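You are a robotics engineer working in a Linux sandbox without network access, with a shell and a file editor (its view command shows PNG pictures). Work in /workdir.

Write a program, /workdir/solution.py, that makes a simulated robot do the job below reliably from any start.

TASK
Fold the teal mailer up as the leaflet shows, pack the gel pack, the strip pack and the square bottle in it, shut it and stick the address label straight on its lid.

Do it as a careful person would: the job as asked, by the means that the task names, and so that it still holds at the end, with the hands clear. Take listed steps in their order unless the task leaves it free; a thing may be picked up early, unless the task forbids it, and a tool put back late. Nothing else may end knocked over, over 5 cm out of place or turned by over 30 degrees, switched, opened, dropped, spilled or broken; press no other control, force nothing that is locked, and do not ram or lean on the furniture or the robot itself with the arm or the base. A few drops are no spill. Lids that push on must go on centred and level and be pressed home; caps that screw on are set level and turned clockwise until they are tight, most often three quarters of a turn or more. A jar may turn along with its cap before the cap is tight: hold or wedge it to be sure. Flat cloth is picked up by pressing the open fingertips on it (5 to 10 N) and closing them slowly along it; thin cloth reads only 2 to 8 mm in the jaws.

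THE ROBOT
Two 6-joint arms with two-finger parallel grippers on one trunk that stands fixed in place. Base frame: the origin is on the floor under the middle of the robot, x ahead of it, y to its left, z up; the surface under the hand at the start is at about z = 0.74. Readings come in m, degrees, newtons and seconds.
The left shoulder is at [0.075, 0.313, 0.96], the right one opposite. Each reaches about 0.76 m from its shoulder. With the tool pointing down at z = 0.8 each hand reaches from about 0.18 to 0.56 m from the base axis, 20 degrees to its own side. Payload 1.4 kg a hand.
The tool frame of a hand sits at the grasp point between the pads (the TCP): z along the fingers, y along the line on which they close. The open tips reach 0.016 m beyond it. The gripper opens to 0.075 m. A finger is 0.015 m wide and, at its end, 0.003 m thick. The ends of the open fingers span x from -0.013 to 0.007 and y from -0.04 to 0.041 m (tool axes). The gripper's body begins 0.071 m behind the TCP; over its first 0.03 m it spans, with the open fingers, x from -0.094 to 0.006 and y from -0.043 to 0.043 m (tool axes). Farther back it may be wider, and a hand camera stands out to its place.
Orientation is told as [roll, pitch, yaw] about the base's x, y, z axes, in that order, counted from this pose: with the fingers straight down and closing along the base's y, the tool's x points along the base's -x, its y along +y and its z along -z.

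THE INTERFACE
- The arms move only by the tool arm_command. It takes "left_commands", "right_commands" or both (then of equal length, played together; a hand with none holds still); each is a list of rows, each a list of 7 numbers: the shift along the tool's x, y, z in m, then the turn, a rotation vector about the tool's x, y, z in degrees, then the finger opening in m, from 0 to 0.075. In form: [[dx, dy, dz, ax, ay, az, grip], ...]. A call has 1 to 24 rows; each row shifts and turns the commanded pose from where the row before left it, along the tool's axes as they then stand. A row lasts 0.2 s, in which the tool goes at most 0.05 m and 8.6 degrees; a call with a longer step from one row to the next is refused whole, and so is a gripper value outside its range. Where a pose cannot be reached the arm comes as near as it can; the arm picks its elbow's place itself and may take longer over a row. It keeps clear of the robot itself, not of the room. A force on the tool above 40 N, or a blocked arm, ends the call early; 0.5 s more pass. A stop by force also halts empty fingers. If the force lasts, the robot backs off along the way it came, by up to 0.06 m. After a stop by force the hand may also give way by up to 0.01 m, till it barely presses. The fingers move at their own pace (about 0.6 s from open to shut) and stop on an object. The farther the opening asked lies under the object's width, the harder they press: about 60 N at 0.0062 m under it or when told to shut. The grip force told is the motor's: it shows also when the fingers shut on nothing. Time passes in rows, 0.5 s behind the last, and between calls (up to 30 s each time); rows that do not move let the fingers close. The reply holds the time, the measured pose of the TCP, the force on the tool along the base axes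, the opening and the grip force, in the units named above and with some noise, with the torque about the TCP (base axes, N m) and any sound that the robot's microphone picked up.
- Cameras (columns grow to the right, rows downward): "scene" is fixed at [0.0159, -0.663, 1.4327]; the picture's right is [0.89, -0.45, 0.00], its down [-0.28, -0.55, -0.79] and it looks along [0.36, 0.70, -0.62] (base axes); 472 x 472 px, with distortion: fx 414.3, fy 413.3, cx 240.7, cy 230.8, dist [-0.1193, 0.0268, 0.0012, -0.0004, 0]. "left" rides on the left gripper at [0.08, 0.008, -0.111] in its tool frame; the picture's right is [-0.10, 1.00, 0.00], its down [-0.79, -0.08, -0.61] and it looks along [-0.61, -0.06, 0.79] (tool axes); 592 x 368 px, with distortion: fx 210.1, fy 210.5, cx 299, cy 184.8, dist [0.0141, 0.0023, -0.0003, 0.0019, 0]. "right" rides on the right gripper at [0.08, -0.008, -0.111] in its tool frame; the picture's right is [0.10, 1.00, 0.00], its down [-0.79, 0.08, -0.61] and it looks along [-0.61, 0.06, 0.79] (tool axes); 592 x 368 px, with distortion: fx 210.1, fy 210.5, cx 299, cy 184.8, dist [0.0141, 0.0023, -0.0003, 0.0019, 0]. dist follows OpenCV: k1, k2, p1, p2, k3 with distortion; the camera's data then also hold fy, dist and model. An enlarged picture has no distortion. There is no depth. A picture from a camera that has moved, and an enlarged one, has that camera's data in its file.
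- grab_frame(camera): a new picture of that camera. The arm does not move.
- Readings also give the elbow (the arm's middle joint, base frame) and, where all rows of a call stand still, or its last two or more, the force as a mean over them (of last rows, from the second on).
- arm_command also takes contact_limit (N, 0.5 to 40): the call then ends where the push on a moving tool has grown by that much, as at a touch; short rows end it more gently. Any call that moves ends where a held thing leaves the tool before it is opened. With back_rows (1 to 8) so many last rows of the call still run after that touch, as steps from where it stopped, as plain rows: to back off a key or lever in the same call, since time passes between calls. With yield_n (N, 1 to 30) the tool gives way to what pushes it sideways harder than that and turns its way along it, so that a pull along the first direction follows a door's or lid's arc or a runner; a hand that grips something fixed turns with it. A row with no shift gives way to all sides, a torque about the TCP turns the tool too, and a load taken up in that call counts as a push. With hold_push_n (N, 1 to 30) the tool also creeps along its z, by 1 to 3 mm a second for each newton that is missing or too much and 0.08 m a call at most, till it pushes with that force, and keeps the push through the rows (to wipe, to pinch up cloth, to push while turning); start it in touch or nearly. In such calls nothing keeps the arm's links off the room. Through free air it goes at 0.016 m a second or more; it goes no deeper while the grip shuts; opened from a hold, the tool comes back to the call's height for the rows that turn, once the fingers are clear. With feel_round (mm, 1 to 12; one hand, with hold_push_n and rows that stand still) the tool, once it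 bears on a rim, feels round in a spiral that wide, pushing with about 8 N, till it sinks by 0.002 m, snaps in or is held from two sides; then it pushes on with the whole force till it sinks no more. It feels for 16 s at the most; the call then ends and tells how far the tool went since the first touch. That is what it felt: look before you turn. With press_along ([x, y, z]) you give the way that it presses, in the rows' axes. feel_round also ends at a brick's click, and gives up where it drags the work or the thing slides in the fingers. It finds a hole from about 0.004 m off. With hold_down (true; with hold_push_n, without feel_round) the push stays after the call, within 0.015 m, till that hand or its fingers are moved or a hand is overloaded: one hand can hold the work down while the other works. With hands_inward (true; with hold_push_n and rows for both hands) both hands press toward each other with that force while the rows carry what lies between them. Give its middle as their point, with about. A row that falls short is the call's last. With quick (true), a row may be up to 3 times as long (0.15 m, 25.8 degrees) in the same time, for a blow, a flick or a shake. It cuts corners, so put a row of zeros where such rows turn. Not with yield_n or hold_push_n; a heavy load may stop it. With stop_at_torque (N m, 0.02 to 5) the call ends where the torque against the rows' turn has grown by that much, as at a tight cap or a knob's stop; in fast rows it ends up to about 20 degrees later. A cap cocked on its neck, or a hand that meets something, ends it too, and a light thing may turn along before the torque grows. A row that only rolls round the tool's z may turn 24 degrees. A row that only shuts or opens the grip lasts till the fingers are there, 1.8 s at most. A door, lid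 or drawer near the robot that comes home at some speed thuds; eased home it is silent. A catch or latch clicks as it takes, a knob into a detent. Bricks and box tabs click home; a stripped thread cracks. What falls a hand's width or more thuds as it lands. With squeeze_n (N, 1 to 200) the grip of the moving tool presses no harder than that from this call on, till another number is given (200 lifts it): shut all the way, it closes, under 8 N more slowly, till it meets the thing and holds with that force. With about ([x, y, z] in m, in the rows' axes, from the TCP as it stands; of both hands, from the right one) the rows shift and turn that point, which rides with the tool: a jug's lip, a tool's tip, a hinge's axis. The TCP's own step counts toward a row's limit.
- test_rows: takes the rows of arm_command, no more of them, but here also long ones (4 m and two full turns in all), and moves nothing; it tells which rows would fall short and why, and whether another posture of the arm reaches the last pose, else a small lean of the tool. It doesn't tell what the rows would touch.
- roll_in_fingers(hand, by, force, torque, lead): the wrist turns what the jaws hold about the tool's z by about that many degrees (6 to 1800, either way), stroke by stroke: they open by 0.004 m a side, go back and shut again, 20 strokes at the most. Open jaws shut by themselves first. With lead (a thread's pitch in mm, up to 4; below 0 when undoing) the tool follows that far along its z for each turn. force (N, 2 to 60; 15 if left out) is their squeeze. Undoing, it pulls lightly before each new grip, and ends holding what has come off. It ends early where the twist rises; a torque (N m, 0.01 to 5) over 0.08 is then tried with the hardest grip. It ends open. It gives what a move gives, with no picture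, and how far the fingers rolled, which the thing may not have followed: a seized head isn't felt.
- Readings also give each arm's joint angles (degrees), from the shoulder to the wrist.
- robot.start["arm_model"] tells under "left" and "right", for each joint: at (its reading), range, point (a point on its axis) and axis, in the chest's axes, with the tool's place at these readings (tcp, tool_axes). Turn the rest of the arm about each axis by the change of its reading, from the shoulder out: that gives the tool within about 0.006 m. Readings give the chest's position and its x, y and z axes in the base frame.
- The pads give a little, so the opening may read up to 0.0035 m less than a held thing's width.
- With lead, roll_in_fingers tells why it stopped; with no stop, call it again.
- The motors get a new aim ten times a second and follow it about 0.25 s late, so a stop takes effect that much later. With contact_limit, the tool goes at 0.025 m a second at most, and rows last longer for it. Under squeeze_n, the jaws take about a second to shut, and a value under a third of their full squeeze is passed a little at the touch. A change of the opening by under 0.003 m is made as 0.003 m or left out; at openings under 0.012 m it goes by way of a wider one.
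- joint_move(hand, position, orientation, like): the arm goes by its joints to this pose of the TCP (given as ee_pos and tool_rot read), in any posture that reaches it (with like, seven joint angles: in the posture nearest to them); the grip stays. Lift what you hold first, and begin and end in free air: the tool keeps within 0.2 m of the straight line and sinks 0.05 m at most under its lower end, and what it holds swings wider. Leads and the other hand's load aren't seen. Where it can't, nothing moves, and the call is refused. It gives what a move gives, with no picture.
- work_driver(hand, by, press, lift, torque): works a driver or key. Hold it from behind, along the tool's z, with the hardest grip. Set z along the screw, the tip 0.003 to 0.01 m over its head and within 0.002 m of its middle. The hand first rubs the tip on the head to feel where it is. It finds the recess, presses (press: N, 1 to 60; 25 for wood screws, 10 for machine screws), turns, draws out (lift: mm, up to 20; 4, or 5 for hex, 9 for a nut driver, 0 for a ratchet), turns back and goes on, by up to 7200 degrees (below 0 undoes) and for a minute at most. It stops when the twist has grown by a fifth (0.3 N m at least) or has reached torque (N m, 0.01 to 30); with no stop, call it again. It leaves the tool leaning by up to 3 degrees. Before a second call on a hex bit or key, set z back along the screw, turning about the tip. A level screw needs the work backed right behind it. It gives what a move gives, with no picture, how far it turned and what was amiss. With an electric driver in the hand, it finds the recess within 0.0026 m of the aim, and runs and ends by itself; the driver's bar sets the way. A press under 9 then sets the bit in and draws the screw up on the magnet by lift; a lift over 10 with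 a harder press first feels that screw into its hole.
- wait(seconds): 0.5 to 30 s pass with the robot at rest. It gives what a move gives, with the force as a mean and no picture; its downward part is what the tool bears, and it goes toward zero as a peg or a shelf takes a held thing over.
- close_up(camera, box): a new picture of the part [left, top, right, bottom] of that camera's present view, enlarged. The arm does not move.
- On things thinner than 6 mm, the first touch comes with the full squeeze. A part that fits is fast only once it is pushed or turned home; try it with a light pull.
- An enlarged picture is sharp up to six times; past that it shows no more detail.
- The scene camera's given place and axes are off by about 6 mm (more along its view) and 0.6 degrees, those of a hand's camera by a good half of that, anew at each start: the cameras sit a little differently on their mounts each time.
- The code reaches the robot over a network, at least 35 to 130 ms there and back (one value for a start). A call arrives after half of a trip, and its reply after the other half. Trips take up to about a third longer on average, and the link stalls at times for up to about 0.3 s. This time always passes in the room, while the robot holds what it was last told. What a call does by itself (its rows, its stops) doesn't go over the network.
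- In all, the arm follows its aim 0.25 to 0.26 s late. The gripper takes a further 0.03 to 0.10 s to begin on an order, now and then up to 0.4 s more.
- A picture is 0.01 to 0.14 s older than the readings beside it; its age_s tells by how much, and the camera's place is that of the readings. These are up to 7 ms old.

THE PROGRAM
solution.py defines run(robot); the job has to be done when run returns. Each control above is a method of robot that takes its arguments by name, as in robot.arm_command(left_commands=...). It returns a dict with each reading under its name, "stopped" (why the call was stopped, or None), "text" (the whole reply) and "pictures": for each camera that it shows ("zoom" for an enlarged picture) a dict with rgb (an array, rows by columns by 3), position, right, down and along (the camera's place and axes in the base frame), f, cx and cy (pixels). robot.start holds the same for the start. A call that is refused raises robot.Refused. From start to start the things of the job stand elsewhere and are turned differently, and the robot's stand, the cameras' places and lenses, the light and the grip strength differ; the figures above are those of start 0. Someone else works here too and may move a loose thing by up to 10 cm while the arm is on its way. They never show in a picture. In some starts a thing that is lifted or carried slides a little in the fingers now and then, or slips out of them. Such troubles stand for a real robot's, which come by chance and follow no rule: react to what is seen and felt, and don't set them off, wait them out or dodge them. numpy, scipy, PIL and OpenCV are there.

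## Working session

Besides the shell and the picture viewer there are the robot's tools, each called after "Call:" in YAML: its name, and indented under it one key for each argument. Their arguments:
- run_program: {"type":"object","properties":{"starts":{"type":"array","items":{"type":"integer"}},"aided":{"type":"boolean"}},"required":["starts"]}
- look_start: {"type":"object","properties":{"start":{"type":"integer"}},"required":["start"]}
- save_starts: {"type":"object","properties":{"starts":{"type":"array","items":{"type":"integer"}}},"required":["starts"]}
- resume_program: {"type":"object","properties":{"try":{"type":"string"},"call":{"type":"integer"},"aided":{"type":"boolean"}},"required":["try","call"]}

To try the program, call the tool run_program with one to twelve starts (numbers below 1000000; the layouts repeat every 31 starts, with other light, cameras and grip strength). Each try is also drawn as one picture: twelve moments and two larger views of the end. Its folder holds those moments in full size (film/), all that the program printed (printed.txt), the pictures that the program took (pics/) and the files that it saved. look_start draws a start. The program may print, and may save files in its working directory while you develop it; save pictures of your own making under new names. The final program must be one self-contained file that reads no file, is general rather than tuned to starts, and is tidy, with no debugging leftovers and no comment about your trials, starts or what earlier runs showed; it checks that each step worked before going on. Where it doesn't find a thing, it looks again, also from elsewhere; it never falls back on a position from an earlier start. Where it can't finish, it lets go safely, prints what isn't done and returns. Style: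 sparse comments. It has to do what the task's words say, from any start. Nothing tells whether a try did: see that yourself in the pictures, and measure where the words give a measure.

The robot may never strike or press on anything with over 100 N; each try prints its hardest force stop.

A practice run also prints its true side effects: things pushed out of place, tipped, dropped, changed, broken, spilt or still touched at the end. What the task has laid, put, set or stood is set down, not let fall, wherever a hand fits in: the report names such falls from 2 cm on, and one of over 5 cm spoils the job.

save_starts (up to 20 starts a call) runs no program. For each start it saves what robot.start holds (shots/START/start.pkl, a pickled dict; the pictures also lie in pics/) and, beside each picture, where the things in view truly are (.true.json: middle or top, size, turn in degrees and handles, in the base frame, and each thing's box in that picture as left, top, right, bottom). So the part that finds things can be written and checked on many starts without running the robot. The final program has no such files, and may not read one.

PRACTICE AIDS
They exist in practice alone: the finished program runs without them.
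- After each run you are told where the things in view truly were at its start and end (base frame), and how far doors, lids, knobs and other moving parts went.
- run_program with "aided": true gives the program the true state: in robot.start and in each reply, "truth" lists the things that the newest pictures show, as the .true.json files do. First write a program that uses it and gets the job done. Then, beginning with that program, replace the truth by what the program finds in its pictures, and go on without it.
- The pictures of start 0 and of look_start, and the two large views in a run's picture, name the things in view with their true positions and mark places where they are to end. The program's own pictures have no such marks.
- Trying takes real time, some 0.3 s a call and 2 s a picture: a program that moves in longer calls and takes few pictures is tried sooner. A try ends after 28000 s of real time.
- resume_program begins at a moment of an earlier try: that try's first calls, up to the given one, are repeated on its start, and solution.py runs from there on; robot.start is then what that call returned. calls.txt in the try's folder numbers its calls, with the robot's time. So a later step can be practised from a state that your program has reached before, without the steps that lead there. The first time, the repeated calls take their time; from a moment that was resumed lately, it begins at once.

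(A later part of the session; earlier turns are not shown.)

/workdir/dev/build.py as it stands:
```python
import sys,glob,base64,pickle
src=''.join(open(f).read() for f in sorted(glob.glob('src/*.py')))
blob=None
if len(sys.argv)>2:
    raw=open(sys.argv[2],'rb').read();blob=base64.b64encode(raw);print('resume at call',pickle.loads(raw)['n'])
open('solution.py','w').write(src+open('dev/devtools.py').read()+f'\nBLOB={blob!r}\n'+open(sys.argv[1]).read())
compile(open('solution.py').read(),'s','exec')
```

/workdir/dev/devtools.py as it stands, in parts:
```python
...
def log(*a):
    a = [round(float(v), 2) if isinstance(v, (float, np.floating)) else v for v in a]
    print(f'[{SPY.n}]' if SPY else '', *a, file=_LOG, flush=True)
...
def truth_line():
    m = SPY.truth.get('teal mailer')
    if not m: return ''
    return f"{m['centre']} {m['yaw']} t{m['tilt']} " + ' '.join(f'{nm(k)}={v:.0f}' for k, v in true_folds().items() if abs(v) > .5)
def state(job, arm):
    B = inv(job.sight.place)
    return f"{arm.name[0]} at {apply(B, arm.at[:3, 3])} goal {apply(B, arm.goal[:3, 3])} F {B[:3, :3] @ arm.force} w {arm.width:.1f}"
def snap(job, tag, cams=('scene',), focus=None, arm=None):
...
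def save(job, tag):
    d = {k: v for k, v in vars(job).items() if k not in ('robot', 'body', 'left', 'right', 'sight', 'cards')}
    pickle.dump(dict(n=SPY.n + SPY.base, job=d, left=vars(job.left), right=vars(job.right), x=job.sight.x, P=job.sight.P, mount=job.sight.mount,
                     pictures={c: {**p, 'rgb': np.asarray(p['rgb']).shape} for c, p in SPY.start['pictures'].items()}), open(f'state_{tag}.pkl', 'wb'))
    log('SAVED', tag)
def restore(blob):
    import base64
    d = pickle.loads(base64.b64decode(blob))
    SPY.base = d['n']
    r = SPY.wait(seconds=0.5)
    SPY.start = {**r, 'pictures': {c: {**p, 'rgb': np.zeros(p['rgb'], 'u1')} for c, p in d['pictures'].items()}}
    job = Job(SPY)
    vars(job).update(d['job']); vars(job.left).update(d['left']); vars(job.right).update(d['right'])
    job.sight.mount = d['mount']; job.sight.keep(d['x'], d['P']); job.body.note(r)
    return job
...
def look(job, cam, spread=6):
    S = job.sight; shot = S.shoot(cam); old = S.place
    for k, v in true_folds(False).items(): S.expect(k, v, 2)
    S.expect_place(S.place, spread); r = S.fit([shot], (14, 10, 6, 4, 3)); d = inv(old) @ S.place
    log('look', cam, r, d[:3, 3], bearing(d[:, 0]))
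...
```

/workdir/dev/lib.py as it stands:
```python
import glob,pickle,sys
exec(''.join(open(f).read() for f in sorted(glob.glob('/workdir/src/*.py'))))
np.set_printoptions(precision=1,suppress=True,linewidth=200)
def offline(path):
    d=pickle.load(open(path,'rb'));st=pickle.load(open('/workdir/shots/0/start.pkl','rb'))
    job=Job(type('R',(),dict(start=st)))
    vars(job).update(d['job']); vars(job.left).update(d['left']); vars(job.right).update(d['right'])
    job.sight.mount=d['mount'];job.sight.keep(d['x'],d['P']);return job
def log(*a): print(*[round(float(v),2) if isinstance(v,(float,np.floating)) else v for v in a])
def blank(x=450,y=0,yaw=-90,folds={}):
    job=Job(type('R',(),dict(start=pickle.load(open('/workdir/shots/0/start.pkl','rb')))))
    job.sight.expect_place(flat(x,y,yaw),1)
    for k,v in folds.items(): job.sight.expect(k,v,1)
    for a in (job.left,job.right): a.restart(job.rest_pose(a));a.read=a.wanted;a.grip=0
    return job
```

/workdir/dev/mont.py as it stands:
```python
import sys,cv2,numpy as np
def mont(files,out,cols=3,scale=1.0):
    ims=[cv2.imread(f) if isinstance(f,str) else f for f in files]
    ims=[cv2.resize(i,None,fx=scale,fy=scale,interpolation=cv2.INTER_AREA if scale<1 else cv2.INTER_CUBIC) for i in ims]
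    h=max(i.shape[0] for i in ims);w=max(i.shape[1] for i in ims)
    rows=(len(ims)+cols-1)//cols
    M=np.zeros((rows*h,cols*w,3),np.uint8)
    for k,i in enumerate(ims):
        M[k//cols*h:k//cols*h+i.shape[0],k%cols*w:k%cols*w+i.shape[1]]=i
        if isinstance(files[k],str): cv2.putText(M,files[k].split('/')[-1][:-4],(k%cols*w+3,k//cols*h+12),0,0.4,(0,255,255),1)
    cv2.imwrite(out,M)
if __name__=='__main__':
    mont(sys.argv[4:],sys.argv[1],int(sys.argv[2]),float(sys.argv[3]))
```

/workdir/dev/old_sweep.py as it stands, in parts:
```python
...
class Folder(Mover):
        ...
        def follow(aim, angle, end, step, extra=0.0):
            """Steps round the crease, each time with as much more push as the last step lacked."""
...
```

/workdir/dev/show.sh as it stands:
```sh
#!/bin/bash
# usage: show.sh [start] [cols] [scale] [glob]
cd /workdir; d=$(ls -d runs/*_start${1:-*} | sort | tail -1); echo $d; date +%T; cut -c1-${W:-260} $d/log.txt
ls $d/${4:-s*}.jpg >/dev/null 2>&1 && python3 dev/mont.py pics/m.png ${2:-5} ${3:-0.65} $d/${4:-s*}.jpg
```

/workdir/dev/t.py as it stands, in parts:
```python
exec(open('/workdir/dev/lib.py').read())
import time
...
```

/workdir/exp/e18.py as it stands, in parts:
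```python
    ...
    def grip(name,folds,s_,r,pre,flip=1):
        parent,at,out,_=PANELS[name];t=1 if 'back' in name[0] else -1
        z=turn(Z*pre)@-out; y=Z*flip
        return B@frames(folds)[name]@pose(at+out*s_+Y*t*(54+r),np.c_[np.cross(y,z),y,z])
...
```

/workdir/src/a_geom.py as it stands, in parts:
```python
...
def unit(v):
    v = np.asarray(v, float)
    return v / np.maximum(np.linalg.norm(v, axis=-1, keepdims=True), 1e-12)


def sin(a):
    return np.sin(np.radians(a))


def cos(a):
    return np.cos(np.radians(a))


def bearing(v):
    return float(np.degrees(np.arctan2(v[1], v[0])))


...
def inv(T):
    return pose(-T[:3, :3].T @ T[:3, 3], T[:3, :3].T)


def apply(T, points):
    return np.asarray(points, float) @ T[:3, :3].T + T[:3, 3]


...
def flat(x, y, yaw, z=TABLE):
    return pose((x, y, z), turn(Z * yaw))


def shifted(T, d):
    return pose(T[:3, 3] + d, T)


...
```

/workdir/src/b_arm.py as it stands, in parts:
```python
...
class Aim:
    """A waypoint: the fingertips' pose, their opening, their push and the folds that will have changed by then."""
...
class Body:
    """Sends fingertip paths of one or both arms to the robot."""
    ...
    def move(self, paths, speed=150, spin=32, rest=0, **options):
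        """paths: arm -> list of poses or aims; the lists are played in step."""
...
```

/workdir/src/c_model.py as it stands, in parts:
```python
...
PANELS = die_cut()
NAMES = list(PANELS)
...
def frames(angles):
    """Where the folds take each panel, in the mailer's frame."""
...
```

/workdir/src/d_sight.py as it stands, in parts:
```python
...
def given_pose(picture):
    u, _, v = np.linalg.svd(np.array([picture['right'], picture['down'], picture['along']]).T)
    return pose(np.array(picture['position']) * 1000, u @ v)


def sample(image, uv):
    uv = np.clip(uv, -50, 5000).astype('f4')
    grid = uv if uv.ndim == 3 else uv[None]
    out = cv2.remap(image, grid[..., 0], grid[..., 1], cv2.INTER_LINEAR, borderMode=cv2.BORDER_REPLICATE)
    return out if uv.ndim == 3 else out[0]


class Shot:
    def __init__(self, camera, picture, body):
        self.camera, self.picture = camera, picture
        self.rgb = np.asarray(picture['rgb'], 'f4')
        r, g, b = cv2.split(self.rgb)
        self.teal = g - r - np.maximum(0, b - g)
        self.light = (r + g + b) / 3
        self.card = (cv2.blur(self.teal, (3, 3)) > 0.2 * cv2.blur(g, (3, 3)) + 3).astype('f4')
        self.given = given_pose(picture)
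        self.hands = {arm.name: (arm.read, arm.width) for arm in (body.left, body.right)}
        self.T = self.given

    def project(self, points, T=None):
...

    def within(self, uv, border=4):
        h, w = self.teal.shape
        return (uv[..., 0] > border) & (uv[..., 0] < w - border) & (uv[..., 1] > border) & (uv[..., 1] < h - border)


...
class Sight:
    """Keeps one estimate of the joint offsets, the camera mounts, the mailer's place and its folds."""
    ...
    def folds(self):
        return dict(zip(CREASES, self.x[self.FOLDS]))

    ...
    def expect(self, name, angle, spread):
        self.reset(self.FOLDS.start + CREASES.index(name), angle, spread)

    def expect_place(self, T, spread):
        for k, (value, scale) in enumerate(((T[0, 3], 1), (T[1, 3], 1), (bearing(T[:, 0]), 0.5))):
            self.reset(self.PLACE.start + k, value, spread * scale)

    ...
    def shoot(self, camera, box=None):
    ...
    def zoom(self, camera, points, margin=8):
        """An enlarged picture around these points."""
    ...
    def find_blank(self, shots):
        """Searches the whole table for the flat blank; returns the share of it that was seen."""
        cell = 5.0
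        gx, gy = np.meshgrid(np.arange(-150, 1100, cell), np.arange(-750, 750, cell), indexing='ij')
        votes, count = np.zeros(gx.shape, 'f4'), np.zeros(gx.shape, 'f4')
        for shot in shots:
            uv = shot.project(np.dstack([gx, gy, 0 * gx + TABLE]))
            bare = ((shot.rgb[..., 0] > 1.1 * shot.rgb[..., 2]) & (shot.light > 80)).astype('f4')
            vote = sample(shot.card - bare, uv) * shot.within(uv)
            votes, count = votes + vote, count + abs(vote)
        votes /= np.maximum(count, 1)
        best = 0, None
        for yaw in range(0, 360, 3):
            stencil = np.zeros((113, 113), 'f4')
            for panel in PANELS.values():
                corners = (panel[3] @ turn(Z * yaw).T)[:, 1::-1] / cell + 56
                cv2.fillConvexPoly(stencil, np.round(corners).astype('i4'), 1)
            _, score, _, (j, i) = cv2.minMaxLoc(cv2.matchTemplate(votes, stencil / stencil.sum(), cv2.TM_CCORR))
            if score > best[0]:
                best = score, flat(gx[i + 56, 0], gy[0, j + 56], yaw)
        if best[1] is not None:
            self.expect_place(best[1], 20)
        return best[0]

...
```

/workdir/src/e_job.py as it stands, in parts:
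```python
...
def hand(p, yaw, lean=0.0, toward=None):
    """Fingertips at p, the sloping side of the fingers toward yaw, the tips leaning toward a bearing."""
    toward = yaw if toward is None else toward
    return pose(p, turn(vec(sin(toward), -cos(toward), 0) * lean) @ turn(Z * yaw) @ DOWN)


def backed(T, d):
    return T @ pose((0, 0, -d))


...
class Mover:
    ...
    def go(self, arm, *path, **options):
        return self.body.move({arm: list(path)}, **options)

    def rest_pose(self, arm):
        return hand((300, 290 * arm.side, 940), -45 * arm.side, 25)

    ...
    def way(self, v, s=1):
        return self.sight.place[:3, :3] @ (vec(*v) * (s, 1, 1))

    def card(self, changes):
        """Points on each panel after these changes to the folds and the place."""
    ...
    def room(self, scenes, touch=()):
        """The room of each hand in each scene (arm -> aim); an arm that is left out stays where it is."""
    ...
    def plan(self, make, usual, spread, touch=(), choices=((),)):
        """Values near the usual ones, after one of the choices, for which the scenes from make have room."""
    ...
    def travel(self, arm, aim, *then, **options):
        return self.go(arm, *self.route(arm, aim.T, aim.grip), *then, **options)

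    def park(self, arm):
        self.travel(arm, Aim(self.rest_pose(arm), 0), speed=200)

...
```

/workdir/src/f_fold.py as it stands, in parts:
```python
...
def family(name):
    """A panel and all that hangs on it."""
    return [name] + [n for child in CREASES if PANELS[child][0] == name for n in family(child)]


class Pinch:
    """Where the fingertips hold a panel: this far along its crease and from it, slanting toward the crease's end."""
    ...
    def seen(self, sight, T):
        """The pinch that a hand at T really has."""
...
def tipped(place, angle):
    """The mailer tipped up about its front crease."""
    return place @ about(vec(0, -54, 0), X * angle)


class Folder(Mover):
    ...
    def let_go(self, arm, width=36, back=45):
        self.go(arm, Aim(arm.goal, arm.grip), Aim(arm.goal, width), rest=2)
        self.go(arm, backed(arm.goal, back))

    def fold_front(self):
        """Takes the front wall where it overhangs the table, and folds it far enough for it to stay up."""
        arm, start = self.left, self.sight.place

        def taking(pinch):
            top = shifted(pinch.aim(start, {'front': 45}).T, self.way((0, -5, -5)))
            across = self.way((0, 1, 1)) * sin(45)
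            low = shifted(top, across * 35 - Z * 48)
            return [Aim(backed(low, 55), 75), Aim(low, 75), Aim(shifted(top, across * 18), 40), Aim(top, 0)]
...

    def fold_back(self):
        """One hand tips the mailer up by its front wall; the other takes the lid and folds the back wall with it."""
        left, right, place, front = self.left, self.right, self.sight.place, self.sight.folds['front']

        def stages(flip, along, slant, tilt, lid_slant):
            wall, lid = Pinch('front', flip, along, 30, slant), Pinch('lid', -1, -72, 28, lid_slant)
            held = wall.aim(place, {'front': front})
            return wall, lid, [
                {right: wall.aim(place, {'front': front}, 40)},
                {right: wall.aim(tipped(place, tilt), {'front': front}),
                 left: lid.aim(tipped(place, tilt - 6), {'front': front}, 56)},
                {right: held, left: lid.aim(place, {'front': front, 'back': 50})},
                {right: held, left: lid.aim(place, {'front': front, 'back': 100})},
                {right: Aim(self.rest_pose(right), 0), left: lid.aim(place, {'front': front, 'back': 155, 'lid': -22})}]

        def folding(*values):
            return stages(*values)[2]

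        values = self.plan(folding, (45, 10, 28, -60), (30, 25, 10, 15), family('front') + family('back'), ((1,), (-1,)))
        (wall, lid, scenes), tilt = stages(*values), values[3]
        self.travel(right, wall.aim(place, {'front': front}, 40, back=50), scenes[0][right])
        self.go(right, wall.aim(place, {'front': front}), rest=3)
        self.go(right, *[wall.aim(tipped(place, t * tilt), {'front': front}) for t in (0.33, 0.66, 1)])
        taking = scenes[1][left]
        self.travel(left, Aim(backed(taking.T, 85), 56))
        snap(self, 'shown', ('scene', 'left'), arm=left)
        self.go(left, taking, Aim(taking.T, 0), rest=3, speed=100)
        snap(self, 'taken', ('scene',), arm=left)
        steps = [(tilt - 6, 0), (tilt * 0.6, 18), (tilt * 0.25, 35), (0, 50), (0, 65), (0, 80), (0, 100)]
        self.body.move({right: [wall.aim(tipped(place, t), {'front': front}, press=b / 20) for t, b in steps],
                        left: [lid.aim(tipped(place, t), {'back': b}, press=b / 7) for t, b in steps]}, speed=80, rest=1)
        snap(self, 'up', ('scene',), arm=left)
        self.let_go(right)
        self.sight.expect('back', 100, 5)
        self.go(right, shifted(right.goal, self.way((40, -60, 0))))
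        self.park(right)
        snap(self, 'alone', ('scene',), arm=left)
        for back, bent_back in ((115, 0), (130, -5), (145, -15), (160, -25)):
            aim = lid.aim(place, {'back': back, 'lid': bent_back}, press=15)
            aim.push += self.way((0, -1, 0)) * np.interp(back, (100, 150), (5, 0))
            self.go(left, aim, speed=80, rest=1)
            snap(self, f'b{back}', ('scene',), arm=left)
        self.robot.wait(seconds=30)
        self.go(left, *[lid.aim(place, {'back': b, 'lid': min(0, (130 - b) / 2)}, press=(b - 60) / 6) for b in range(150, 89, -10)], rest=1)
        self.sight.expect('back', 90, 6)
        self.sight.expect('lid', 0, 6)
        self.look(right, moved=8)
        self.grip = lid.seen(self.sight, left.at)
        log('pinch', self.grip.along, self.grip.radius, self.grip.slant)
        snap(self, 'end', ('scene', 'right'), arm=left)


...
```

```bash
cd /workdir; python3 - <<'EOF'
p='src/d_sight.py'; s=open(p).read()
s=s.replace('''        self.given = given_pose(picture)
''','''        self.vote = self.card - ((r > 1.1 * b) & (self.light > 80))
        self.given = given_pose(picture)
''')
s=s.replace('''            bare = ((shot.rgb[..., 0] > 1.1 * shot.rgb[..., 2]) & (shot.light > 80)).astype('f4')
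            vote = sample(shot.card - bare, uv) * shot.within(uv)
''','''            vote = sample(shot.vote, uv) * shot.within(uv)
''')
s=s.replace('''    def within(self, uv, border=4):''','''    def overlap(self, place, folds):
        """How well the mailer, placed and folded like this, would cover the teal in the picture and not the table."""
        mask = np.zeros(self.teal.shape, 'u1')
        for name, T in frames(folds).items():
            corners = apply(place @ T, PANELS[name][3])
            if apply(inv(self.T), corners)[:, 2].min() > 20:
                cv2.fillConvexPoly(mask, np.round(self.project(corners)).astype('i4'), 1)
        return (self.vote * mask).sum() / max(self.card.sum(), 0.05 * mask.size)

    def within(self, uv, border=4):''')
open(p,'w').write(s)
p='src/f_fold.py'; s=open(p).read()
s=s[:s.index("    def fold_back(self):")]+'''    def fold_back(self):
        """One hand lifts the mailer by its front wall; the other takes the lid and folds the back wall with it."""
        left, right, start, front = self.left, self.right, self.sight.place, self.sight.folds['front']

        def stages(flip, along, slant, lid_slant, *there):
            wall, lid, place = Pinch('front', flip, along, 30, slant), Pinch('lid', -1, -72, 28, lid_slant), flat(*there)
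            held, raised = wall.aim(place, {'front': 75}), shifted(place, Z * 35)
            return wall, lid, [
                {right: wall.aim(start, {'front': front}, 40)},
                {right: wall.aim(tipped(raised, 22), {'front': 52}), left: lid.aim(tipped(raised, 22), {'front': 52}, 60)},
                {right: held, left: lid.aim(place, {'front': 75, 'back': 50})},
                {right: held, left: lid.aim(place, {'front': 75, 'back': 100})},
                {right: Aim(self.rest_pose(right), 0), left: lid.aim(place, {'back': 140, 'lid': -12}, press=12)}]

        def folding(*values):
            return stages(*values)[2]

        values = self.plan(folding, (45, 10, -62, *start[:2, 3], bearing(start[:, 0])), (30, 25, 12, 50, 60, 25),
                           family('front') + family('back'), ((1,), (-1,)))
        (wall, lid, scenes), place = stages(*values), flat(*values[-3:])
        raised = shifted(place, Z * 35)
        self.travel(right, wall.aim(start, {'front': front}, 40, back=50), scenes[0][right])
        self.go(right, wall.aim(start, {'front': front}), rest=3)
        self.go(right, wall.aim(shifted(start, Z * 15), {'front': 55}), wall.aim(raised, {'front': 45}),
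                wall.aim(raised, {'front': 30}), rest=4, speed=100)
        self.sight.expect_place(place, 5)
        shots = [self.sight.zoom('scene', np.vstack(list(self.card(scenes[1][left].folds).values())), 30),
                 self.sight.shoot('left')]
        tilt = max(range(0, 46, 2), key=lambda t: sum(shot.overlap(tipped(raised, t), {'front': 30 + t}) for shot in shots))
        log('tilt', tilt, truth_line(), [[round(shot.overlap(tipped(raised, t), {'front': 30 + t}),2) for t in range(0,46,5)] for shot in shots])
        taking = lid.aim(tipped(raised, tilt), {}, 60)
        self.things['shown'] = np.vstack(list(self.card(taking.folds).values()))
        self.travel(left, Aim(backed(taking.T, 85), 60))
        del self.things['shown']
        snap(self, 'shown', ('left',), arm=left)
        self.go(left, taking, Aim(taking.T, 0), rest=3, speed=100)
        snap(self, 'taken', ('scene',), arm=left)
        steps = [(1 - min(1, b / 60), b) for b in np.linspace(0, 100, 9)]
        places = [tipped(shifted(place, Z * 35 * t), tilt * t) for t, _ in steps]
        self.body.move({right: [wall.aim(T, {'front': 75 + t * (tilt - 45)}, press=b / 25) for T, (t, b) in zip(places, steps)],
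                        left: [lid.aim(T, {'back': b}, press=b / 10) for T, (_, b) in zip(places, steps)]}, speed=80, rest=1)
        snap(self, 'up', ('scene',), arm=left)
        self.let_go(right)
        self.sight.expect('back', 100, 5)
        self.go(right, shifted(right.goal, self.way((40, -40, 20))))
        self.park(right)
        snap(self, 'alone', ('scene',), arm=left)
        for back, bent_back in ((115, 0), (130, -5), (142, -12)):
            aim = lid.aim(place, {'back': back, 'lid': bent_back}, press=10)
            aim.push += self.way((0, -1, 0)) * np.interp(back, (100, 150), (3, 0))
            self.go(left, aim, speed=80, rest=1)
            snap(self, f'b{back}', ('scene',), arm=left)
        self.robot.wait(seconds=30)
        self.go(left, *[lid.aim(place, {'back': b, 'lid': min(0, (120 - b) / 2)}, press=8) for b in range(137, 86, -10)], rest=1)
        self.sight.expect('back', 87, 6)
        self.sight.expect('lid', 0, 6)
        self.look(right, moved=8)
        self.grip = lid.seen(self.sight, left.at)
        log('pinch', self.grip.along, self.grip.radius, self.grip.slant)
        snap(self, 'end', ('scene', 'right'), arm=left)


class Job(Folder):
    pass
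'''
open(p,'w').write(s)
p='dev/devtools.py'; s=open(p).read()
s=s.replace("    pickle.dump(dict(n=","    d = {k: ('Pinch', v.name, v.flip, v.along, v.radius, v.slant) if isinstance(v, Pinch) else v for k, v in d.items()}\n    pickle.dump(dict(n=")
s=s.replace("vars(job).update(d['job']); vars(job.left)","vars(job).update({k: Pinch(*v[1:]) if isinstance(v, tuple) and v[:1] == ('Pinch',) else v for k, v in d['job'].items()}); vars(job.left)")
open(p,'w').write(s)
p='dev/lib.py'; s=open(p).read()
s=s.replace("vars(job).update(d['job']); vars(job.left)","vars(job).update({k: Pinch(*v[1:]) if isinstance(v, tuple) and v[:1] == ('Pinch',) else v for k, v in d['job'].items()}); vars(job.left)")
open(p,'w').write(s)
EOF
cat > exp/e30.py <<'EOF'
def experiment(job):
    job.fold_back(); save(job, 'back')
EOF
python3 dev/build.py exp/e30.py runs/043_start6/state_front.pkl
```

```text
resume at call 42
```

Call:
resume_program:
  try: "043_start6"
  call: 42
  aided: true

```text
start 6: the program ran to its end; ended at 169 s after 29 calls; force stops 0; side effects: wj mailer lid is still touched; wj mailer left dust is still touched; picture: runs/047_start6/film.png
truly, at the start (base frame, m): teal mailer middle [0.43, -0.059, 0.741], turned -93.0 degrees; gel pack middle [0.517, 0.254, 0.748], turned 119.0 degrees; teal mailer inside top [0.434, -0.059, 0.743], turned -93.0 degrees; strip pack middle [0.413, 0.264, 0.748], turned 61.0 degrees; square bottle middle [0.606, 0.359, 0.755], turned 9.0 degrees; address label middle [0.503, -0.371, 0.815], turned -95.0 degrees; teal mailer right front ear middle [0.343, -0.173, 0.741], turned to -0.0 degrees (shut 90.0, open 0.0); teal mailer front wall middle [0.348, -0.055, 0.741], turned to -0.0 degrees (shut 90.0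, open 0.0); teal mailer right outer wall middle [0.424, -0.186, 0.741], turned to -0.0 degrees (shut 90.0, open 0.0); teal mailer right wall top middle [0.422, -0.218, 0.741], turned to 0.0 degrees (shut 90.0, open 0.0); teal mailer right inner wall middle [0.421, -0.25, 0.741], turned to 0.0 degrees (shut 90.0, open 0.0); teal mailer left front ear middle [0.354, 0.064, 0.741], turned to -0.0 degrees (shut 90.0, open 0.0); teal mailer right back ear middle [0.506, -0.181, 0.741], turned to 0.0 degrees (shut 90.0, open 0.0); teal mailer back wall middle [0.513, -0.063, 0.741], turned to -0.0 degrees (shut 90.0, open 0.0); teal mailer left outer wall middle [0.436, 0.069, 0.741], turned to -0.0 degrees (shut 90.0, open 0.0); teal mailer left wall top middle [0.438, 0.101, 0.741], turned to 0.0 degrees (shut 90.0, open 0.0)
truly, at the end (base frame, m): teal mailer middle [0.375, -0.066, 0.75], turned -51.0 degrees; gel pack middle [0.517, 0.254, 0.748], turned 119.0 degrees; teal mailer inside top [0.378, -0.064, 0.751], turned -51.0 degrees; strip pack middle [0.413, 0.264, 0.748], turned 61.0 degrees; square bottle middle [0.606, 0.359, 0.755], turned 9.0 degrees; address label middle [0.503, -0.371, 0.815], turned -95.0 degrees; teal mailer left lid wing middle [0.402, 0.089, 0.811], turned to -0.4 degrees (shut 90.0, open 0.0); teal mailer left back ear middle [0.364, 0.077, 0.76], turned to 0.4 degrees (shut 90.0, open 0.0); teal mailer lid middle [0.47, 0.005, 0.801], turned to 82.9 degrees (shut 90.0, open 0.0); teal mailer back wall middle [0.44, -0.014, 0.749], turned to -0.2 degrees (shut 90.0, open 0.0); teal mailer tuck flap middle [0.482, 0.007, 0.878], turned to 0.1 degrees (shut 90.0, open 0.0); teal mailer left outer wall middle [0.295, 0.033, 0.76],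 turned to -0.0 degrees (shut 90.0, open 0.0); teal mailer left wall top middle [0.275, 0.058, 0.763], turned to 0.0 degrees (shut 90.0, open 0.0); teal mailer left inner wall middle [0.255, 0.082, 0.765], turned to -0.0 degrees (shut 90.0, open 0.0); teal mailer left front ear middle [0.254, -0.019, 0.787], turned to -30.5 degrees (shut 90.0, open 0.0); teal mailer front wall middle [0.336, -0.101, 0.778], turned to 93.0 degrees (shut 90.0, open 0.0)
truly, parts that move: teal mailer right front ear turns from 90 (shut) to 0 (open) degrees: -0 at the start, -30.5 to -0 on the way, -21.1 at the end; teal mailer front wall turns from 90 (shut) to 0 (open) degrees: -0 at the start, -0 to 98.2 on the way, 93 at the end; teal mailer right outer wall turns from 90 (shut) to 0 (open) degrees: -0 at the start, -0 to 5.2 on the way, 5.2 at the end; teal mailer right wall top turns from 90 (shut) to 0 (open) degrees: 0 at the start, 0 to 0.1 on the way, 0.1 at the end; teal mailer right inner wall turns from 90 (shut) to 0 (open) degrees: 0 at the start, 0 to 0 on the way, -0 at the end; teal mailer left front ear turns from 90 (shut) to 0 (open) degrees: -0 at the start, -30.5 to -0 on the way, -30.5 at the end; teal mailer right back ear turns from 90 (shut) to 0 (open) degrees: 0 at the start, 0 to 0.2 on the way, 0.2 at the end; teal mailer back wall turns from 90 (shut) to 0 (open) degrees: -0 at the start, -1.7 to 10.7 on the way, -0.2 at the end
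```

```bash
cd /workdir; dev/show.sh 6 5 0.6
```

```text
runs/047_start6
22:52:23
[1] plan folding [ -1.  46.   9. -70. 467. -45. -49.] [ 6.  4. 30.  3. 26. 50.] 2.61
[6] tilt 22 [0.453, -0.047, 0.791] -49.0 t24 front=56 feR=-29 feL=-30 [[np.float32(0.67), np.float32(0.72), np.float32(0.77), np.float32(0.82), np.float32(0.87), np.float32(0.87), np.float32(0.76), np.float32(0.65), np.float32(0.56), np.float32(0.45)], [np.flo
[8] shown [0.453, -0.047, 0.79] -49.0 t24 front=56 wL=1 feR=-29 feL=-30 | l at [-152.1  151.5  121.1] goal [-151.9  152.2  119.9] F [ 0.8 -0.4  0.3] w 60.0
[10] taken [0.452, -0.048, 0.794] -49.0 t27 wL=1 front=59 feR=-29 lid=-3 back=-2 | l at [-70.3 124.8 111.8] goal [-72.  125.3 109.1] F [0.4 0.1 0.9] w 2.1
[12] up [0.435, -0.05, 0.751] -44.0 t10 wL=-1 front=89 feR=-21 lid=82 back=11 oR=2 | l at [-89.1  64.9  67.7] goal [-72.   39.1  86.2] F [-0.8 -4.9 -7.1] w 2.1
[17] alone [0.394, -0.059, 0.75] -46.0 t5 wL=-1 lid=98 feL=-30 front=93 | l at [-101.9   40.3   45.8] goal [-72.   39.1  86.2] F [ 0.5 -1.9 -5.3] w 2.1
[19] b115 [0.373, -0.075, 0.749] -49.0 t4 wL=-1 lid=112 feL=-30 front=93 | l at [-97.8   8.1  40.7] goal [-72.   17.7  79.4] F [ 2.5 -0.4 -7.8] w 2.2
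[21] b130 [0.373, -0.082, 0.747] -50.0 t3 wL=-1 lid=123 feL=-30 front=93 | l at [-93.2  -2.8  34.5] goal [-72.    0.7  68.9] F [ 2.   0.1 -7.4] w 2.2
[23] b142 [0.374, -0.086, 0.746] -49.0 t2 wL=-1 lid=128 feL=-30 front=93 | l at [-91.   -8.7  29.5] goal [-72.   -9.7  58.7] F [ 0.4 -0.2 -6.6] w 2.2
[27] look 0.08 err [41.4 84.2 -0. ] 1.8 feR=-21(+21) front=93(-8) feL=-30(+31) oR=5(-5) back=-0(+87) lid=83(-83)
[27] pinch -100.57 21.52 -61.14
[29] end [0.375, -0.066, 0.75] -51.0 t5 lid=83 feL=-30 front=93 | l at [-100.6   41.2   44.8] goal [-72.   58.5  87.4] F [ 1.2  0.7 -4. ] w 2.1
[29] SAVED back
[29] real 141.88 cpu 8.67
```

```bash
cd /workdir; python3 - <<'EOF'
p='src/f_fold.py'; s=open(p).read()
s=s.replace('''    def fold_front(self):''','''    def follow(self, arm, aim_at, stops, effort, most):
        """Goes through the stops against a crease, each time with as much more effort as the last step lacked.

        The aims' pushes are those for each newton of effort along the way.
        """
        for stop in stops:
            aim = aim_at(stop)
            ahead = unit((aim.T - aim_at(stop - 1).T)[:3, 3])
            aim.push *= effort
            self.go(arm, aim, speed=90)
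            lag = (arm.goal - arm.at)[:3, 3] @ ahead
            effort = float(np.clip(effort + 0.15 * lag, 0.5, most))
            log('follow', stop, lag, effort, state(self, arm))
        return effort

    def fold_front(self):''')
s=s[:s.index("    def fold_back(self):")]+'''    def fold_back(self):
        """One hand lifts the mailer by its front wall; the other takes the lid and folds the back wall with it."""
        left, right, start, front = self.left, self.right, self.sight.place, self.sight.folds['front']

        def stages(flip, along, slant, lid_slant, *there):
            wall, lid, place = Pinch('front', flip, along, 30, slant), Pinch('lid', -1, -72, 28, lid_slant), flat(*there)
            raised = tipped(shifted(place, Z * 35), 22)
            return wall, lid, [
                {right: wall.aim(start, {'front': front}, 40)},
                {right: wall.aim(raised, {'front': 52}), left: lid.aim(raised, {'front': 52}, 60)},
                {right: Aim(self.rest_pose(right), 0), left: lid.aim(place, {'back': 140, 'lid': -12}, press=10)}]

        def lifting(*values):
            return stages(*values)[2]

        def holding(x, y, yaw, lean, toward):
            held = Aim(place @ hand((x, y, 3), yaw, lean, toward), 0, -Z * 15)
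            return [{right: held, left: lid.aim(place, {'back': back})} for back in (45, 105)]

        values = self.plan(lifting, (45, 10, -62, *start[:2, 3], bearing(start[:, 0])), (30, 25, 12, 50, 60, 25),
                           family('front') + family('back'), ((1,), (-1,)))
        (wall, lid, scenes), place = stages(*values), flat(*values[-3:])
        held = holding(*self.plan(holding, (50, 10, 90, 30, 100), (30, 15, 70, 8, 40), family('back')))[0][right]
        raised = shifted(place, Z * 35)
        self.travel(right, wall.aim(start, {'front': front}, 40, back=50), scenes[0][right])
        self.go(right, wall.aim(start, {'front': front}), rest=3)
        self.go(right, wall.aim(shifted(start, Z * 15), {'front': 55}), wall.aim(raised, {'front': 45}),
                wall.aim(raised, {'front': 30}), rest=4, speed=100)
        self.sight.expect_place(place, 5)
        shots = [self.sight.zoom('scene', np.vstack(list(self.card(scenes[1][left].folds).values())), 30),
                 self.sight.shoot('left')]
        tilt = max(range(0, 46, 2), key=lambda t: sum(shot.overlap(tipped(raised, t), {'front': 30 + t}) for shot in shots))
        taking = lid.aim(tipped(raised, tilt), {}, 60)
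        self.things['shown'] = np.vstack(list(self.card(taking.folds).values()))
        self.travel(left, Aim(backed(taking.T, 85), 60))
        del self.things['shown']
        self.go(left, taking, Aim(taking.T, 0), rest=3, speed=100)
        self.body.move({right: [wall.aim(tipped(place, 16), {'front': front})],
                        left: [lid.aim(tipped(place, 16), {})]}, speed=80, rest=1)
        self.let_go(right)
        self.travel(right, Aim(backed(held.T, 60), 0))
        snap(self, 'down', ('scene',), arm=left)
        self.body.move({right: [Aim(shifted(held.T, Z * 20), 0), Aim(held.T, 0, -Z * 4), held],
                        left: [lid.aim(tipped(place, 16), {})] + [lid.aim(place, {'back': 40})] * 2}, speed=80)
        snap(self, 'held', ('scene',), arm=left)

        def folding(back, steep=False):
            aim = lid.aim(place, {'back': back, 'lid': min(0, (115 - back) / 2)})
            slope = 166 if steep else back
            aim.push = self.way((0, -sin(slope), cos(slope))) / cos(slope - back)
            return aim

        effort = self.follow(left, folding, (55, 70, 85, 100, 105), 2, 9)
        snap(self, 'up', ('scene',), arm=left)
        self.follow(left, lambda back: folding(back, True), (105,), effort, 9)
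        self.sight.expect('back', 105, 5)
        self.go(right, Aim(right.goal, 0), backed(right.goal, 70))
        self.park(right)
        snap(self, 'alone', ('scene',), arm=left)
        effort = self.follow(left, lambda back: folding(back, True), (115, 128, 140, 140), effort, 11)
        snap(self, 'over', ('scene',), arm=left)
        self.robot.wait(seconds=30)
        snap(self, 'over', ('scene',), arm=left)
        aims = [folding(back, True) for back in range(130, 86, -14)]
        self.go(left, *[Aim(aim.T, 0, -Z * 8) for aim in aims], rest=1)
        self.sight.expect('back', 88, 6)
        self.sight.expect('lid', 0, 6)
        self.look(right, moved=8)
        self.grip = lid.seen(self.sight, left.at)
        log('pinch', self.grip.along, self.grip.radius, self.grip.slant)
        snap(self, 'end', ('scene', 'right'), arm=left)


class Job(Folder):
    pass
'''
open(p,'w').write(s)
EOF
python3 dev/build.py exp/e30.py runs/043_start6/state_front.pkl
```

```text
resume at call 42
```

Call:
resume_program:
  try: "043_start6"
  call: 42
  aided: true

```text
start 6: the program ran to its end; ended at 95 s after 1 calls; force stops 0; side effects: none; picture: runs/048_start6/film.png
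truly, at the start (base frame, m): teal mailer middle [0.43, -0.059, 0.741], turned -93.0 degrees; gel pack middle [0.517, 0.254, 0.748], turned 119.0 degrees; teal mailer inside top [0.434, -0.059, 0.743], turned -93.0 degrees; strip pack middle [0.413, 0.264, 0.748], turned 61.0 degrees; square bottle middle [0.606, 0.359, 0.755], turned 9.0 degrees; address label middle [0.503, -0.371, 0.815], turned -95.0 degrees; teal mailer right front ear middle [0.343, -0.173, 0.741], turned to -0.0 degrees (shut 90.0, open 0.0); teal mailer front wall middle [0.348, -0.055, 0.741], turned to -0.0 degrees (shut 90.0, open 0.0); teal mailer right outer wall middle [0.424, -0.186, 0.741], turned to -0.0 degrees (shut 90.0, open 0.0); teal mailer right wall top middle [0.422, -0.218, 0.741], turned to 0.0 degrees (shut 90.0, open 0.0); teal mailer right inner wall middle [0.421, -0.25, 0.741], turned to 0.0 degrees (shut 90.0, open 0.0); teal mailer left front ear middle [0.354, 0.064, 0.741], turned to -0.0 degrees (shut 90.0, open 0.0); teal mailer right back ear middle [0.506, -0.181, 0.741], turned to 0.0 degrees (shut 90.0, open 0.0); teal mailer back wall middle [0.513, -0.063, 0.741], turned to -0.0 degrees (shut 90.0, open 0.0); teal mailer left outer wall middle [0.436, 0.069, 0.741], turned to -0.0 degrees (shut 90.0, open 0.0); teal mailer left wall top middle [0.438, 0.101, 0.741], turned to 0.0 degrees (shut 90.0, open 0.0)
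truly, at the end (base frame, m): teal mailer middle [0.449, -0.042, 0.742], turned -42.0 degrees; gel pack middle [0.517, 0.254, 0.748], turned 119.0 degrees; teal mailer inside top [0.452, -0.039, 0.743], turned -42.0 degrees; strip pack middle [0.413, 0.264, 0.748], turned 61.0 degrees; square bottle middle [0.606, 0.359, 0.755], turned 9.0 degrees; address label middle [0.503, -0.371, 0.815], turned -95.0 degrees; teal mailer left inner wall middle [0.307, 0.087, 0.742], turned to -0.0 degrees (shut 90.0, open 0.0); teal mailer right front ear middle [0.489, -0.17, 0.768], turned to -30.5 degrees (shut 90.0, open 0.0); teal mailer front wall middle [0.411, -0.084, 0.77], turned to 84.6 degrees (shut 90.0, open 0.0); teal mailer left wall top middle [0.331, 0.065, 0.742], turned to 0.0 degrees (shut 90.0, open 0.0); teal mailer left back ear middle [0.416, 0.098, 0.742], turned to 0.4 degrees (shut 90.0, open 0.0); teal mailer left lid wing middle [0.48, 0.153, 0.742], turned to 1.1 degrees (shut 90.0, open 0.0); label feeder middle [0.54, -0.374, 0.777], turned -95.0 degrees; teal mailer left outer wall middle [0.355, 0.044, 0.742], turned to -0.0 degrees (shut 90.0, open 0.0); teal mailer left front ear middle [0.318, -0.015, 0.768], turned to -30.5 degrees (shut 90.0, open 0.0); teal mailer right outer wall middle [0.544, -0.127, 0.742], turned to 0.1 degrees (shut 90.0, open 0.0)
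truly, parts that move: teal mailer right front ear turns from 90 (shut) to 0 (open) degrees: -0 at the start, -30.5 to -0 on the way, -30.5 at the end; teal mailer front wall turns from 90 (shut) to 0 (open) degrees: -0 at the start, -0 to 84.6 on the way, 84.6 at the end; teal mailer right outer wall turns from 90 (shut) to 0 (open) degrees: -0 at the start, -0 to 0.1 on the way, 0.1 at the end; teal mailer right wall top turns from 90 (shut) to 0 (open) degrees: 0 at the start, 0 to 0 on the way, 0 at the end; teal mailer right inner wall turns from 90 (shut) to 0 (open) degrees: 0 at the start, 0 to 0 on the way, 0 at the end; teal mailer left front ear turns from 90 (shut) to 0 (open) degrees: -0 at the start, -30.5 to -0 on the way, -30.5 at the end; teal mailer right back ear turns from 90 (shut) to 0 (open) degrees: 0 at the start, 0 to 0 on the way, 0 at the end; teal mailer back wall turns from 90 (shut) to 0 (open) degrees: -0 at the start, -0 to -0 on the way, -0 at the end
EXC
```

```bash
cd /workdir; dev/show.sh 6 5 0.6
```

```text
runs/048_start6
22:53:38
[1] plan lifting [ -1.  45.  10. -68. 459. -43. -45.] [ 6.  8. 20.  2. 25. 50.] 1.43
[1] plan holding [ 27.   1. 109.  32. 108.] [ 26.  12. 112. -15.   9.  49.] 6.58
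[1] Traceback (most recent call last):
  File "solution.py", line 1167, in run
    experiment(restore(BLOB) if BLOB else Job(SPY))
    ~~~~~~~~~~^^^^^^^^^^^^^^^^^^^^^^^^^^^^^^^^^^^^^
  File "solution.py", line 1207, in experiment
    job.fold_back(); save(job, 'back')
    ~~~~~~~~~~~~~^^
  File "solution.py", line 1044, in fold_back
    held = holding(*self.plan(holding, (50, 10, 90, 30, 100), (30, 15, 70, 8, 40), family('back')))[0][right]
                    ~~~~~~~~~^^^^^^^^^^^^^^^^^^^^^^^^^^^^^^^^^^^^^^^^^^^^^^^^^^^^^^^^^^^^^^^^^^^^^
  File "solution.py", line 863, in plan
    raise Failure('the hands have no room')
<run_path>.Failure: the hands have no room

[1] real 7.12 cpu 7.13
```

```bash
cd /workdir; cat > dev/dry.py <<'EOF'
"""dry.py exp/eN.py state.pkl : runs an experiment with a perfect fake robot"""
import sys,time
exec(open('/workdir/dev/lib.py').read())
job=offline(sys.argv[2]) if sys.argv[2].endswith('pkl') else blank(*eval(sys.argv[2]))
class Fake:
    start=job.robot.start; Refused=RuntimeError; t=0; truth={}
    def arm_command(self,**k): Fake.t+=.6+.2*len(k.get('left_commands') or k.get('right_commands')); return dict(stopped=None,text='')
    def wait(self,seconds): Fake.t+=seconds
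    def grab_frame(self,camera): return self.start
    def close_up(self,camera,box): return dict(pictures=dict(zoom=self.start['pictures'][camera]))
SPY=job.robot=job.body.robot=job.sight.robot=Fake()
def _note(self,r):
    for a in (self.left,self.right): a.read=a.wanted; a.width=max(3,a.grip)
    return r
Body.note=_note
Sight.fit=lambda self,*a,**k:1
Shot.overlap=lambda self,place,folds:-abs(folds['front']-52)
_move=Body.move
def _mv(self,paths,**k):
    if '-v' in sys.argv:
        n=max(map(len,paths.values()))
        sc=[{a:(lambda m:m if isinstance(m,Aim) else Aim(m))(p[min(i,len(p)-1)]) for a,p in paths.items()} for i in range(n)]
        for s in sc:
            for a,m in s.items():
                if m.grip is None: s[a]=Aim(m.T,a.grip,m.push,m.folds)
        print('   move',sys._getframe(1).f_back.f_lineno,[a.name for a in paths],job.room(sc,NAMES).min(0).round())
    return _move(self,paths,**k)
Body.move=_mv
snap=lambda *a,**k:None
err=truth_line=state=wrench=ang=lambda *a,**k:''
def true_things(job,edge): job.edge=edge
def save(job,tag):
    d={k:('Pinch',v.name,v.flip,v.along,v.radius,v.slant) if isinstance(v,Pinch) else v for k,v in vars(job).items() if k not in ('robot','body','left','right','sight','cards')}
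    pickle.dump(dict(n=0,job=d,left=vars(job.left),right=vars(job.right),x=job.sight.x,P=job.sight.P,mount=job.sight.mount),open(f'/tmp/dry_{tag}.pkl','wb'))
_log=log
def log(*a):
    if a[0] not in ('follow','look'): _log(*a)
exec(open(sys.argv[1]).read())
t0=time.time()
try: experiment(job)
finally: print('robot time',round(Fake.t),'cpu',round(time.time()-t0,1))
EOF
python3 - <<'EOF'
p='src/f_fold.py'; s=open(p).read()
s=s.replace("def holding(x, y, yaw, lean, toward):\n            held = Aim(place @ hand((x, y, 3), yaw, lean, toward)","def holding(side, x, y, yaw, lean, toward):\n            held = Aim(place @ hand((x, y, 3), side + yaw, lean, toward)")
s=s.replace("(50, 10, 90, 30, 100), (30, 15, 70, 8, 40), family('back')))","(40, 10, 0, 28, 90), (30, 15, 30, 8, 40), (), ((0,), (180,))))")
open(p,'w').write(s)
EOF
python3 dev/dry.py exp/e30.py runs/043_start6/state_front.pkl -v
```

```text
plan lifting [ -1.  45.  10. -68. 459. -43. -45.] [ 6.  8. 20.  2. 25. 50.] 1.43
plan holding [180.  41.  -4.  -1.  21.  93.] [ 16.  12. 112.   2.  -0.  20.] 3.58
   move 884 ['right'] [  5.  71. 127.  50.  50.  50.]
   move 1047 ['right'] [  6.  73. 188.  50.  50.  50.]
   move 1048 ['right'] [  2.  49. 115.  23.  50.  50.]
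   move 884 ['left'] [18. 75. 79. 50. 30. 50.]
   move 1058 ['left'] [ 27.  63. 180.   2.  50.  50.]
   move 2 ['right', 'left'] [  6.  15. 173.   2.  21.  50.]
   move 963 ['right'] [  6.  57. 173.  50.  50.  50.]
   move 964 ['right'] [  4.  98. 169.  50.  50.  50.]
   move 884 ['right'] [  8.  94. 178.  50.  50.  50.]
   move 2 ['right', 'left'] [ 16.   8. 152.   2.  21.  50.]
   move 975 ['left'] [ 34.  19. 170.   2.  50.  50.]
   move 975 ['left'] [ 35.  28. 160.   2.  50.  50.]
   move 975 ['left'] [ 33.  36. 150.   2.  50.  40.]
   move 975 ['left'] [ 28.  33. 124.   2.  50.  20.]
   move 975 ['left'] [ 26.  31. 112.   2.  50.  20.]
   move 975 ['left'] [26. 31. 99.  2. 50. 20.]
   move 1078 ['right'] [ 15.  38. 194.   8.  50.  20.]
   move 884 ['right'] [ 22. 116. 106.  24.  50.  47.]
   move 975 ['left'] [21. 25. 76.  2. 50. 50.]
   move 975 ['left'] [17. 17. 63.  2. 50. 50.]
   move 975 ['left'] [12.  8. 42.  2. 50. 50.]
   move 975 ['left'] [12.  8. 42.  2. 50. 50.]
   move 1086 ['left'] [16. 16. 40.  2. 50. 50.]
pinch -72.0 28.0 -68.07
robot time 75 cpu 8.4
```

```bash
cd /workdir; sed -i "s/(30, 15, 30, 8, 40), (), ((0,), (180,))/(30, 15, 30, 8, 40), family('back'), ((0,), (180,))/" src/f_fold.py; python3 dev/build.py exp/e30.py runs/043_start6/state_front.pkl
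```

```text
resume at call 42
```

Call:
resume_program:
  try: "043_start6"
  call: 42
  aided: true

```text
start 6: the program ran to its end; ended at 181 s after 37 calls; force stops 0; side effects: wj mailer lid is still touched; wj mailer left dust is still touched; picture: runs/049_start6/film.png
truly, at the start (base frame, m): teal mailer middle [0.43, -0.059, 0.741], turned -93.0 degrees; gel pack middle [0.517, 0.254, 0.748], turned 119.0 degrees; teal mailer inside top [0.434, -0.059, 0.743], turned -93.0 degrees; strip pack middle [0.413, 0.264, 0.748], turned 61.0 degrees; square bottle middle [0.606, 0.359, 0.755], turned 9.0 degrees; address label middle [0.503, -0.371, 0.815], turned -95.0 degrees; teal mailer right front ear middle [0.343, -0.173, 0.741], turned to -0.0 degrees (shut 90.0, open 0.0); teal mailer front wall middle [0.348, -0.055, 0.741], turned to -0.0 degrees (shut 90.0, open 0.0); teal mailer right outer wall middle [0.424, -0.186, 0.741], turned to -0.0 degrees (shut 90.0, open 0.0); teal mailer right wall top middle [0.422, -0.218, 0.741], turned to 0.0 degrees (shut 90.0, open 0.0); teal mailer right inner wall middle [0.421, -0.25, 0.741], turned to 0.0 degrees (shut 90.0, open 0.0); teal mailer left front ear middle [0.354, 0.064, 0.741], turned to -0.0 degrees (shut 90.0, open 0.0); teal mailer right back ear middle [0.506, -0.181, 0.741], turned to 0.0 degrees (shut 90.0, open 0.0); teal mailer back wall middle [0.513, -0.063, 0.741], turned to -0.0 degrees (shut 90.0, open 0.0); teal mailer left outer wall middle [0.436, 0.069, 0.741], turned to -0.0 degrees (shut 90.0, open 0.0); teal mailer left wall top middle [0.438, 0.101, 0.741], turned to 0.0 degrees (shut 90.0, open 0.0)
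truly, at the end (base frame, m): teal mailer middle [0.444, -0.045, 0.742], turned -46.0 degrees; gel pack middle [0.517, 0.254, 0.748], turned 119.0 degrees; strip pack middle [0.413, 0.264, 0.748], turned 61.0 degrees; square bottle middle [0.606, 0.359, 0.755], turned 9.0 degrees; address label middle [0.503, -0.371, 0.815], turned -95.0 degrees; teal mailer left lid wing middle [0.414, 0.077, 0.852], turned to 0.6 degrees (shut 90.0, open 0.0); teal mailer left back ear middle [0.403, 0.08, 0.769], turned to 0.1 degrees (shut 90.0, open 0.0); teal mailer lid middle [0.49, -0.001, 0.851], turned to 6.3 degrees (shut 90.0, open 0.0); teal mailer back wall middle [0.486, -0.005, 0.77], turned to 82.0 degrees (shut 90.0, open 0.0); teal mailer tuck flap middle [0.492, 0.001, 0.929], turned to -1.2 degrees (shut 90.0, open 0.0); teal mailer left outer wall middle [0.355, 0.046, 0.742], turned to 0.5 degrees (shut 90.0, open 0.0); teal mailer left wall top middle [0.333, 0.07, 0.742], turned to 0.0 degrees (shut 90.0, open 0.0); teal mailer left front ear middle [0.316, -0.009, 0.769], turned to -30.5 degrees (shut 90.0, open 0.0); teal mailer left inner wall middle [0.311, 0.093, 0.742], turned to -0.0 degrees (shut 90.0, open 0.0); teal mailer front wall middle [0.405, -0.083, 0.77], turned to 88.5 degrees (shut 90.0, open 0.0); teal mailer right lid wing middle [0.565, -0.079, 0.852], turned to 0.1 degrees (shut 90.0, open 0.0)
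truly, parts that move: teal mailer right front ear turns from 90 (shut) to 0 (open) degrees: -0 at the start, -30.5 to -0 on the way, -23.9 at the end; teal mailer front wall turns from 90 (shut) to 0 (open) degrees: -0 at the start, -0 to 88.5 on the way, 88.5 at the end; teal mailer right outer wall turns from 90 (shut) to 0 (open) degrees: -0 at the start, -0 to 1 on the way, 0.7 at the end; teal mailer right wall top turns from 90 (shut) to 0 (open) degrees: 0 at the start, 0 to 0 on the way, 0 at the end; teal mailer right inner wall turns from 90 (shut) to 0 (open) degrees: 0 at the start, 0 to 0 on the way, -0 at the end; teal mailer left front ear turns from 90 (shut) to 0 (open) degrees: -0 at the start, -30.5 to -0 on the way, -30.5 at the end; teal mailer right back ear turns from 90 (shut) to 0 (open) degrees: 0 at the start, 0 to 0.2 on the way, 0.2 at the end; teal mailer back wall turns from 90 (shut) to 0 (open) degrees: -0 at the start, -1.6 to 125.2 on the way, 82 at the end
```

```bash
cd /workdir; dev/show.sh 6 5 0.6
```

```text
runs/049_start6
22:57:36
[1] plan lifting [ -1.  45.  10. -68. 459. -43. -45.] [ 6.  8. 20.  2. 25. 50.] 1.43
[1] plan holding [180.  41.  -3.  -2.  21.  92.] [ 16.  12. 112.   2.   5.  20.] 1.56
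[13] down [0.447, -0.046, 0.76] -45.0 t19 front=88 lid=-2 feR=-24 back=-1 | l at [-71.1 135.2  58.7] goal [-72.  132.1  54.9] F [-0.7 -0.2  0.8] w 2.1
[15] held [0.444, -0.045, 0.743] -44.0 t1 front=88 oR=1 lid=10 back=30 feR=-24 | l at [-74.2 122.   50.5] goal [-72.  119.9  56.8] F [-0.  -1.   0.4] w 2.1
[16] follow 55 1.91 2.29 l at [-73.  104.   69.6] goal [-72.  103.3  72. ] F [-0.3 -2.1  0.6] w 2.1
[17] follow 70 0.13 2.31 l at [-72.   83.5  82.1] goal [-72.   83.4  82.3] F [ 0.6 -2.1  0.1] w 2.1
[18] follow 85 -0.26 2.27 l at [-71.3  61.5  89.8] goal [-72.   61.5  87.2] F [ 2.1 -1.7 -0.7] w 2.1
[19] follow 100 1.01 2.42 l at [-70.6  39.2  91.6] goal [-72.   39.1  86.2] F [ 0.6 -1.5 -0.5] w 2.1
[20]    ! arm_command  ['the right forearm leant on something, up to 8 N']
[20] follow 105 7.77 3.58 l at [-71.1  38.1  91. ] goal [-72.   31.7  84.6] F [-0.5 -2.  -0.2] w 2.4
[21] up [0.444, -0.045, 0.741] -43.0 t0 wL=1 front=88 back=85 oR=1 lid=16 feR=-24 | l at [-71.1  38.1  91. ] goal [-72.   31.7  84.6] F [-0.5 -2.  -0.2] w 2.4
[22]    ! arm_command  ['the right forearm leant on something, up to 8 N']
[22] follow 105 6.47 4.56 l at [-72.   37.4  88.5] goal [-72.   31.7  84.6] F [-0.3 -1.8 -7. ] w 2.4
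[23]    ! arm_command  ['the right forearm leant on something, up to 7 N']
[25] alone [0.445, -0.046, 0.741] -43.0 t0 wL=1 lid=16 back=89 flap=-1 feL=-30 front=88 | l at [-70.7  30.6  88.2] goal [-72.   31.7  84.6] F [ 1.3 -1.5 -8.3] w 2.1
[26] follow 115 -4.07 2.97 l at [-69.9  10.4  85.5] goal [-72.   17.7  79.4] F [ 2.2  0.3 -7.5] w 2.1
[27] follow 128 1.26 3.16 l at [-67.7  -2.1  81.1] goal [-72.    3.7  71.1] F [ 4.   1.  -6.1] w 2.1
[28] follow 140 5.25 3.95 l at [-66.3 -13.3  73.6] goal [-72.   -7.5  61. ] F [ 2.9  0.8 -5.7] w 2.1
[29] follow 140 4.82 4.67 l at [-65.8 -13.   72.7] goal [-72.   -7.5  61. ] F [ 4.4  1.3 -7.4] w 2.1
[30] over [0.448, -0.051, 0.743] -46.0 t1 wL=1 lid=5 feL=-30 oL=1 back=124 front=88 flap=-1 | l at [-65.8 -13.   72.7] goal [-72.   -7.5  61. ] F [ 4.4  1.3 -7.4] w 2.1
[32] over [0.449, -0.051, 0.742] -46.0 t1 wL=1 lid=4 feL=-30 oL=1 back=125 front=88 flap=-1 | l at [-65.8 -13.   72.7] goal [-72.   -7.5  61. ] F [ 4.4  1.3 -7.4] w 2.1
[35] look 0.56 err [ 3.3  2.3 -0. ] 0.2 feR=-24(+24) front=88(-4) feL=-30(+31) back=82(+1) lid=6(-1)
[35] pinch -67.15 29.91 -68.19
[37] end [0.444, -0.045, 0.742] -46.0 t0 wL=1 lid=6 back=82 flap=-1 feL=-30 front=88 | l at [-67.1  65.6  88.6] goal [-67.7  65.8  87.5] F [ 0.6  0.1 -8.4] w 2.1
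[37] SAVED back
[37] real 155.04 cpu 9.8
```

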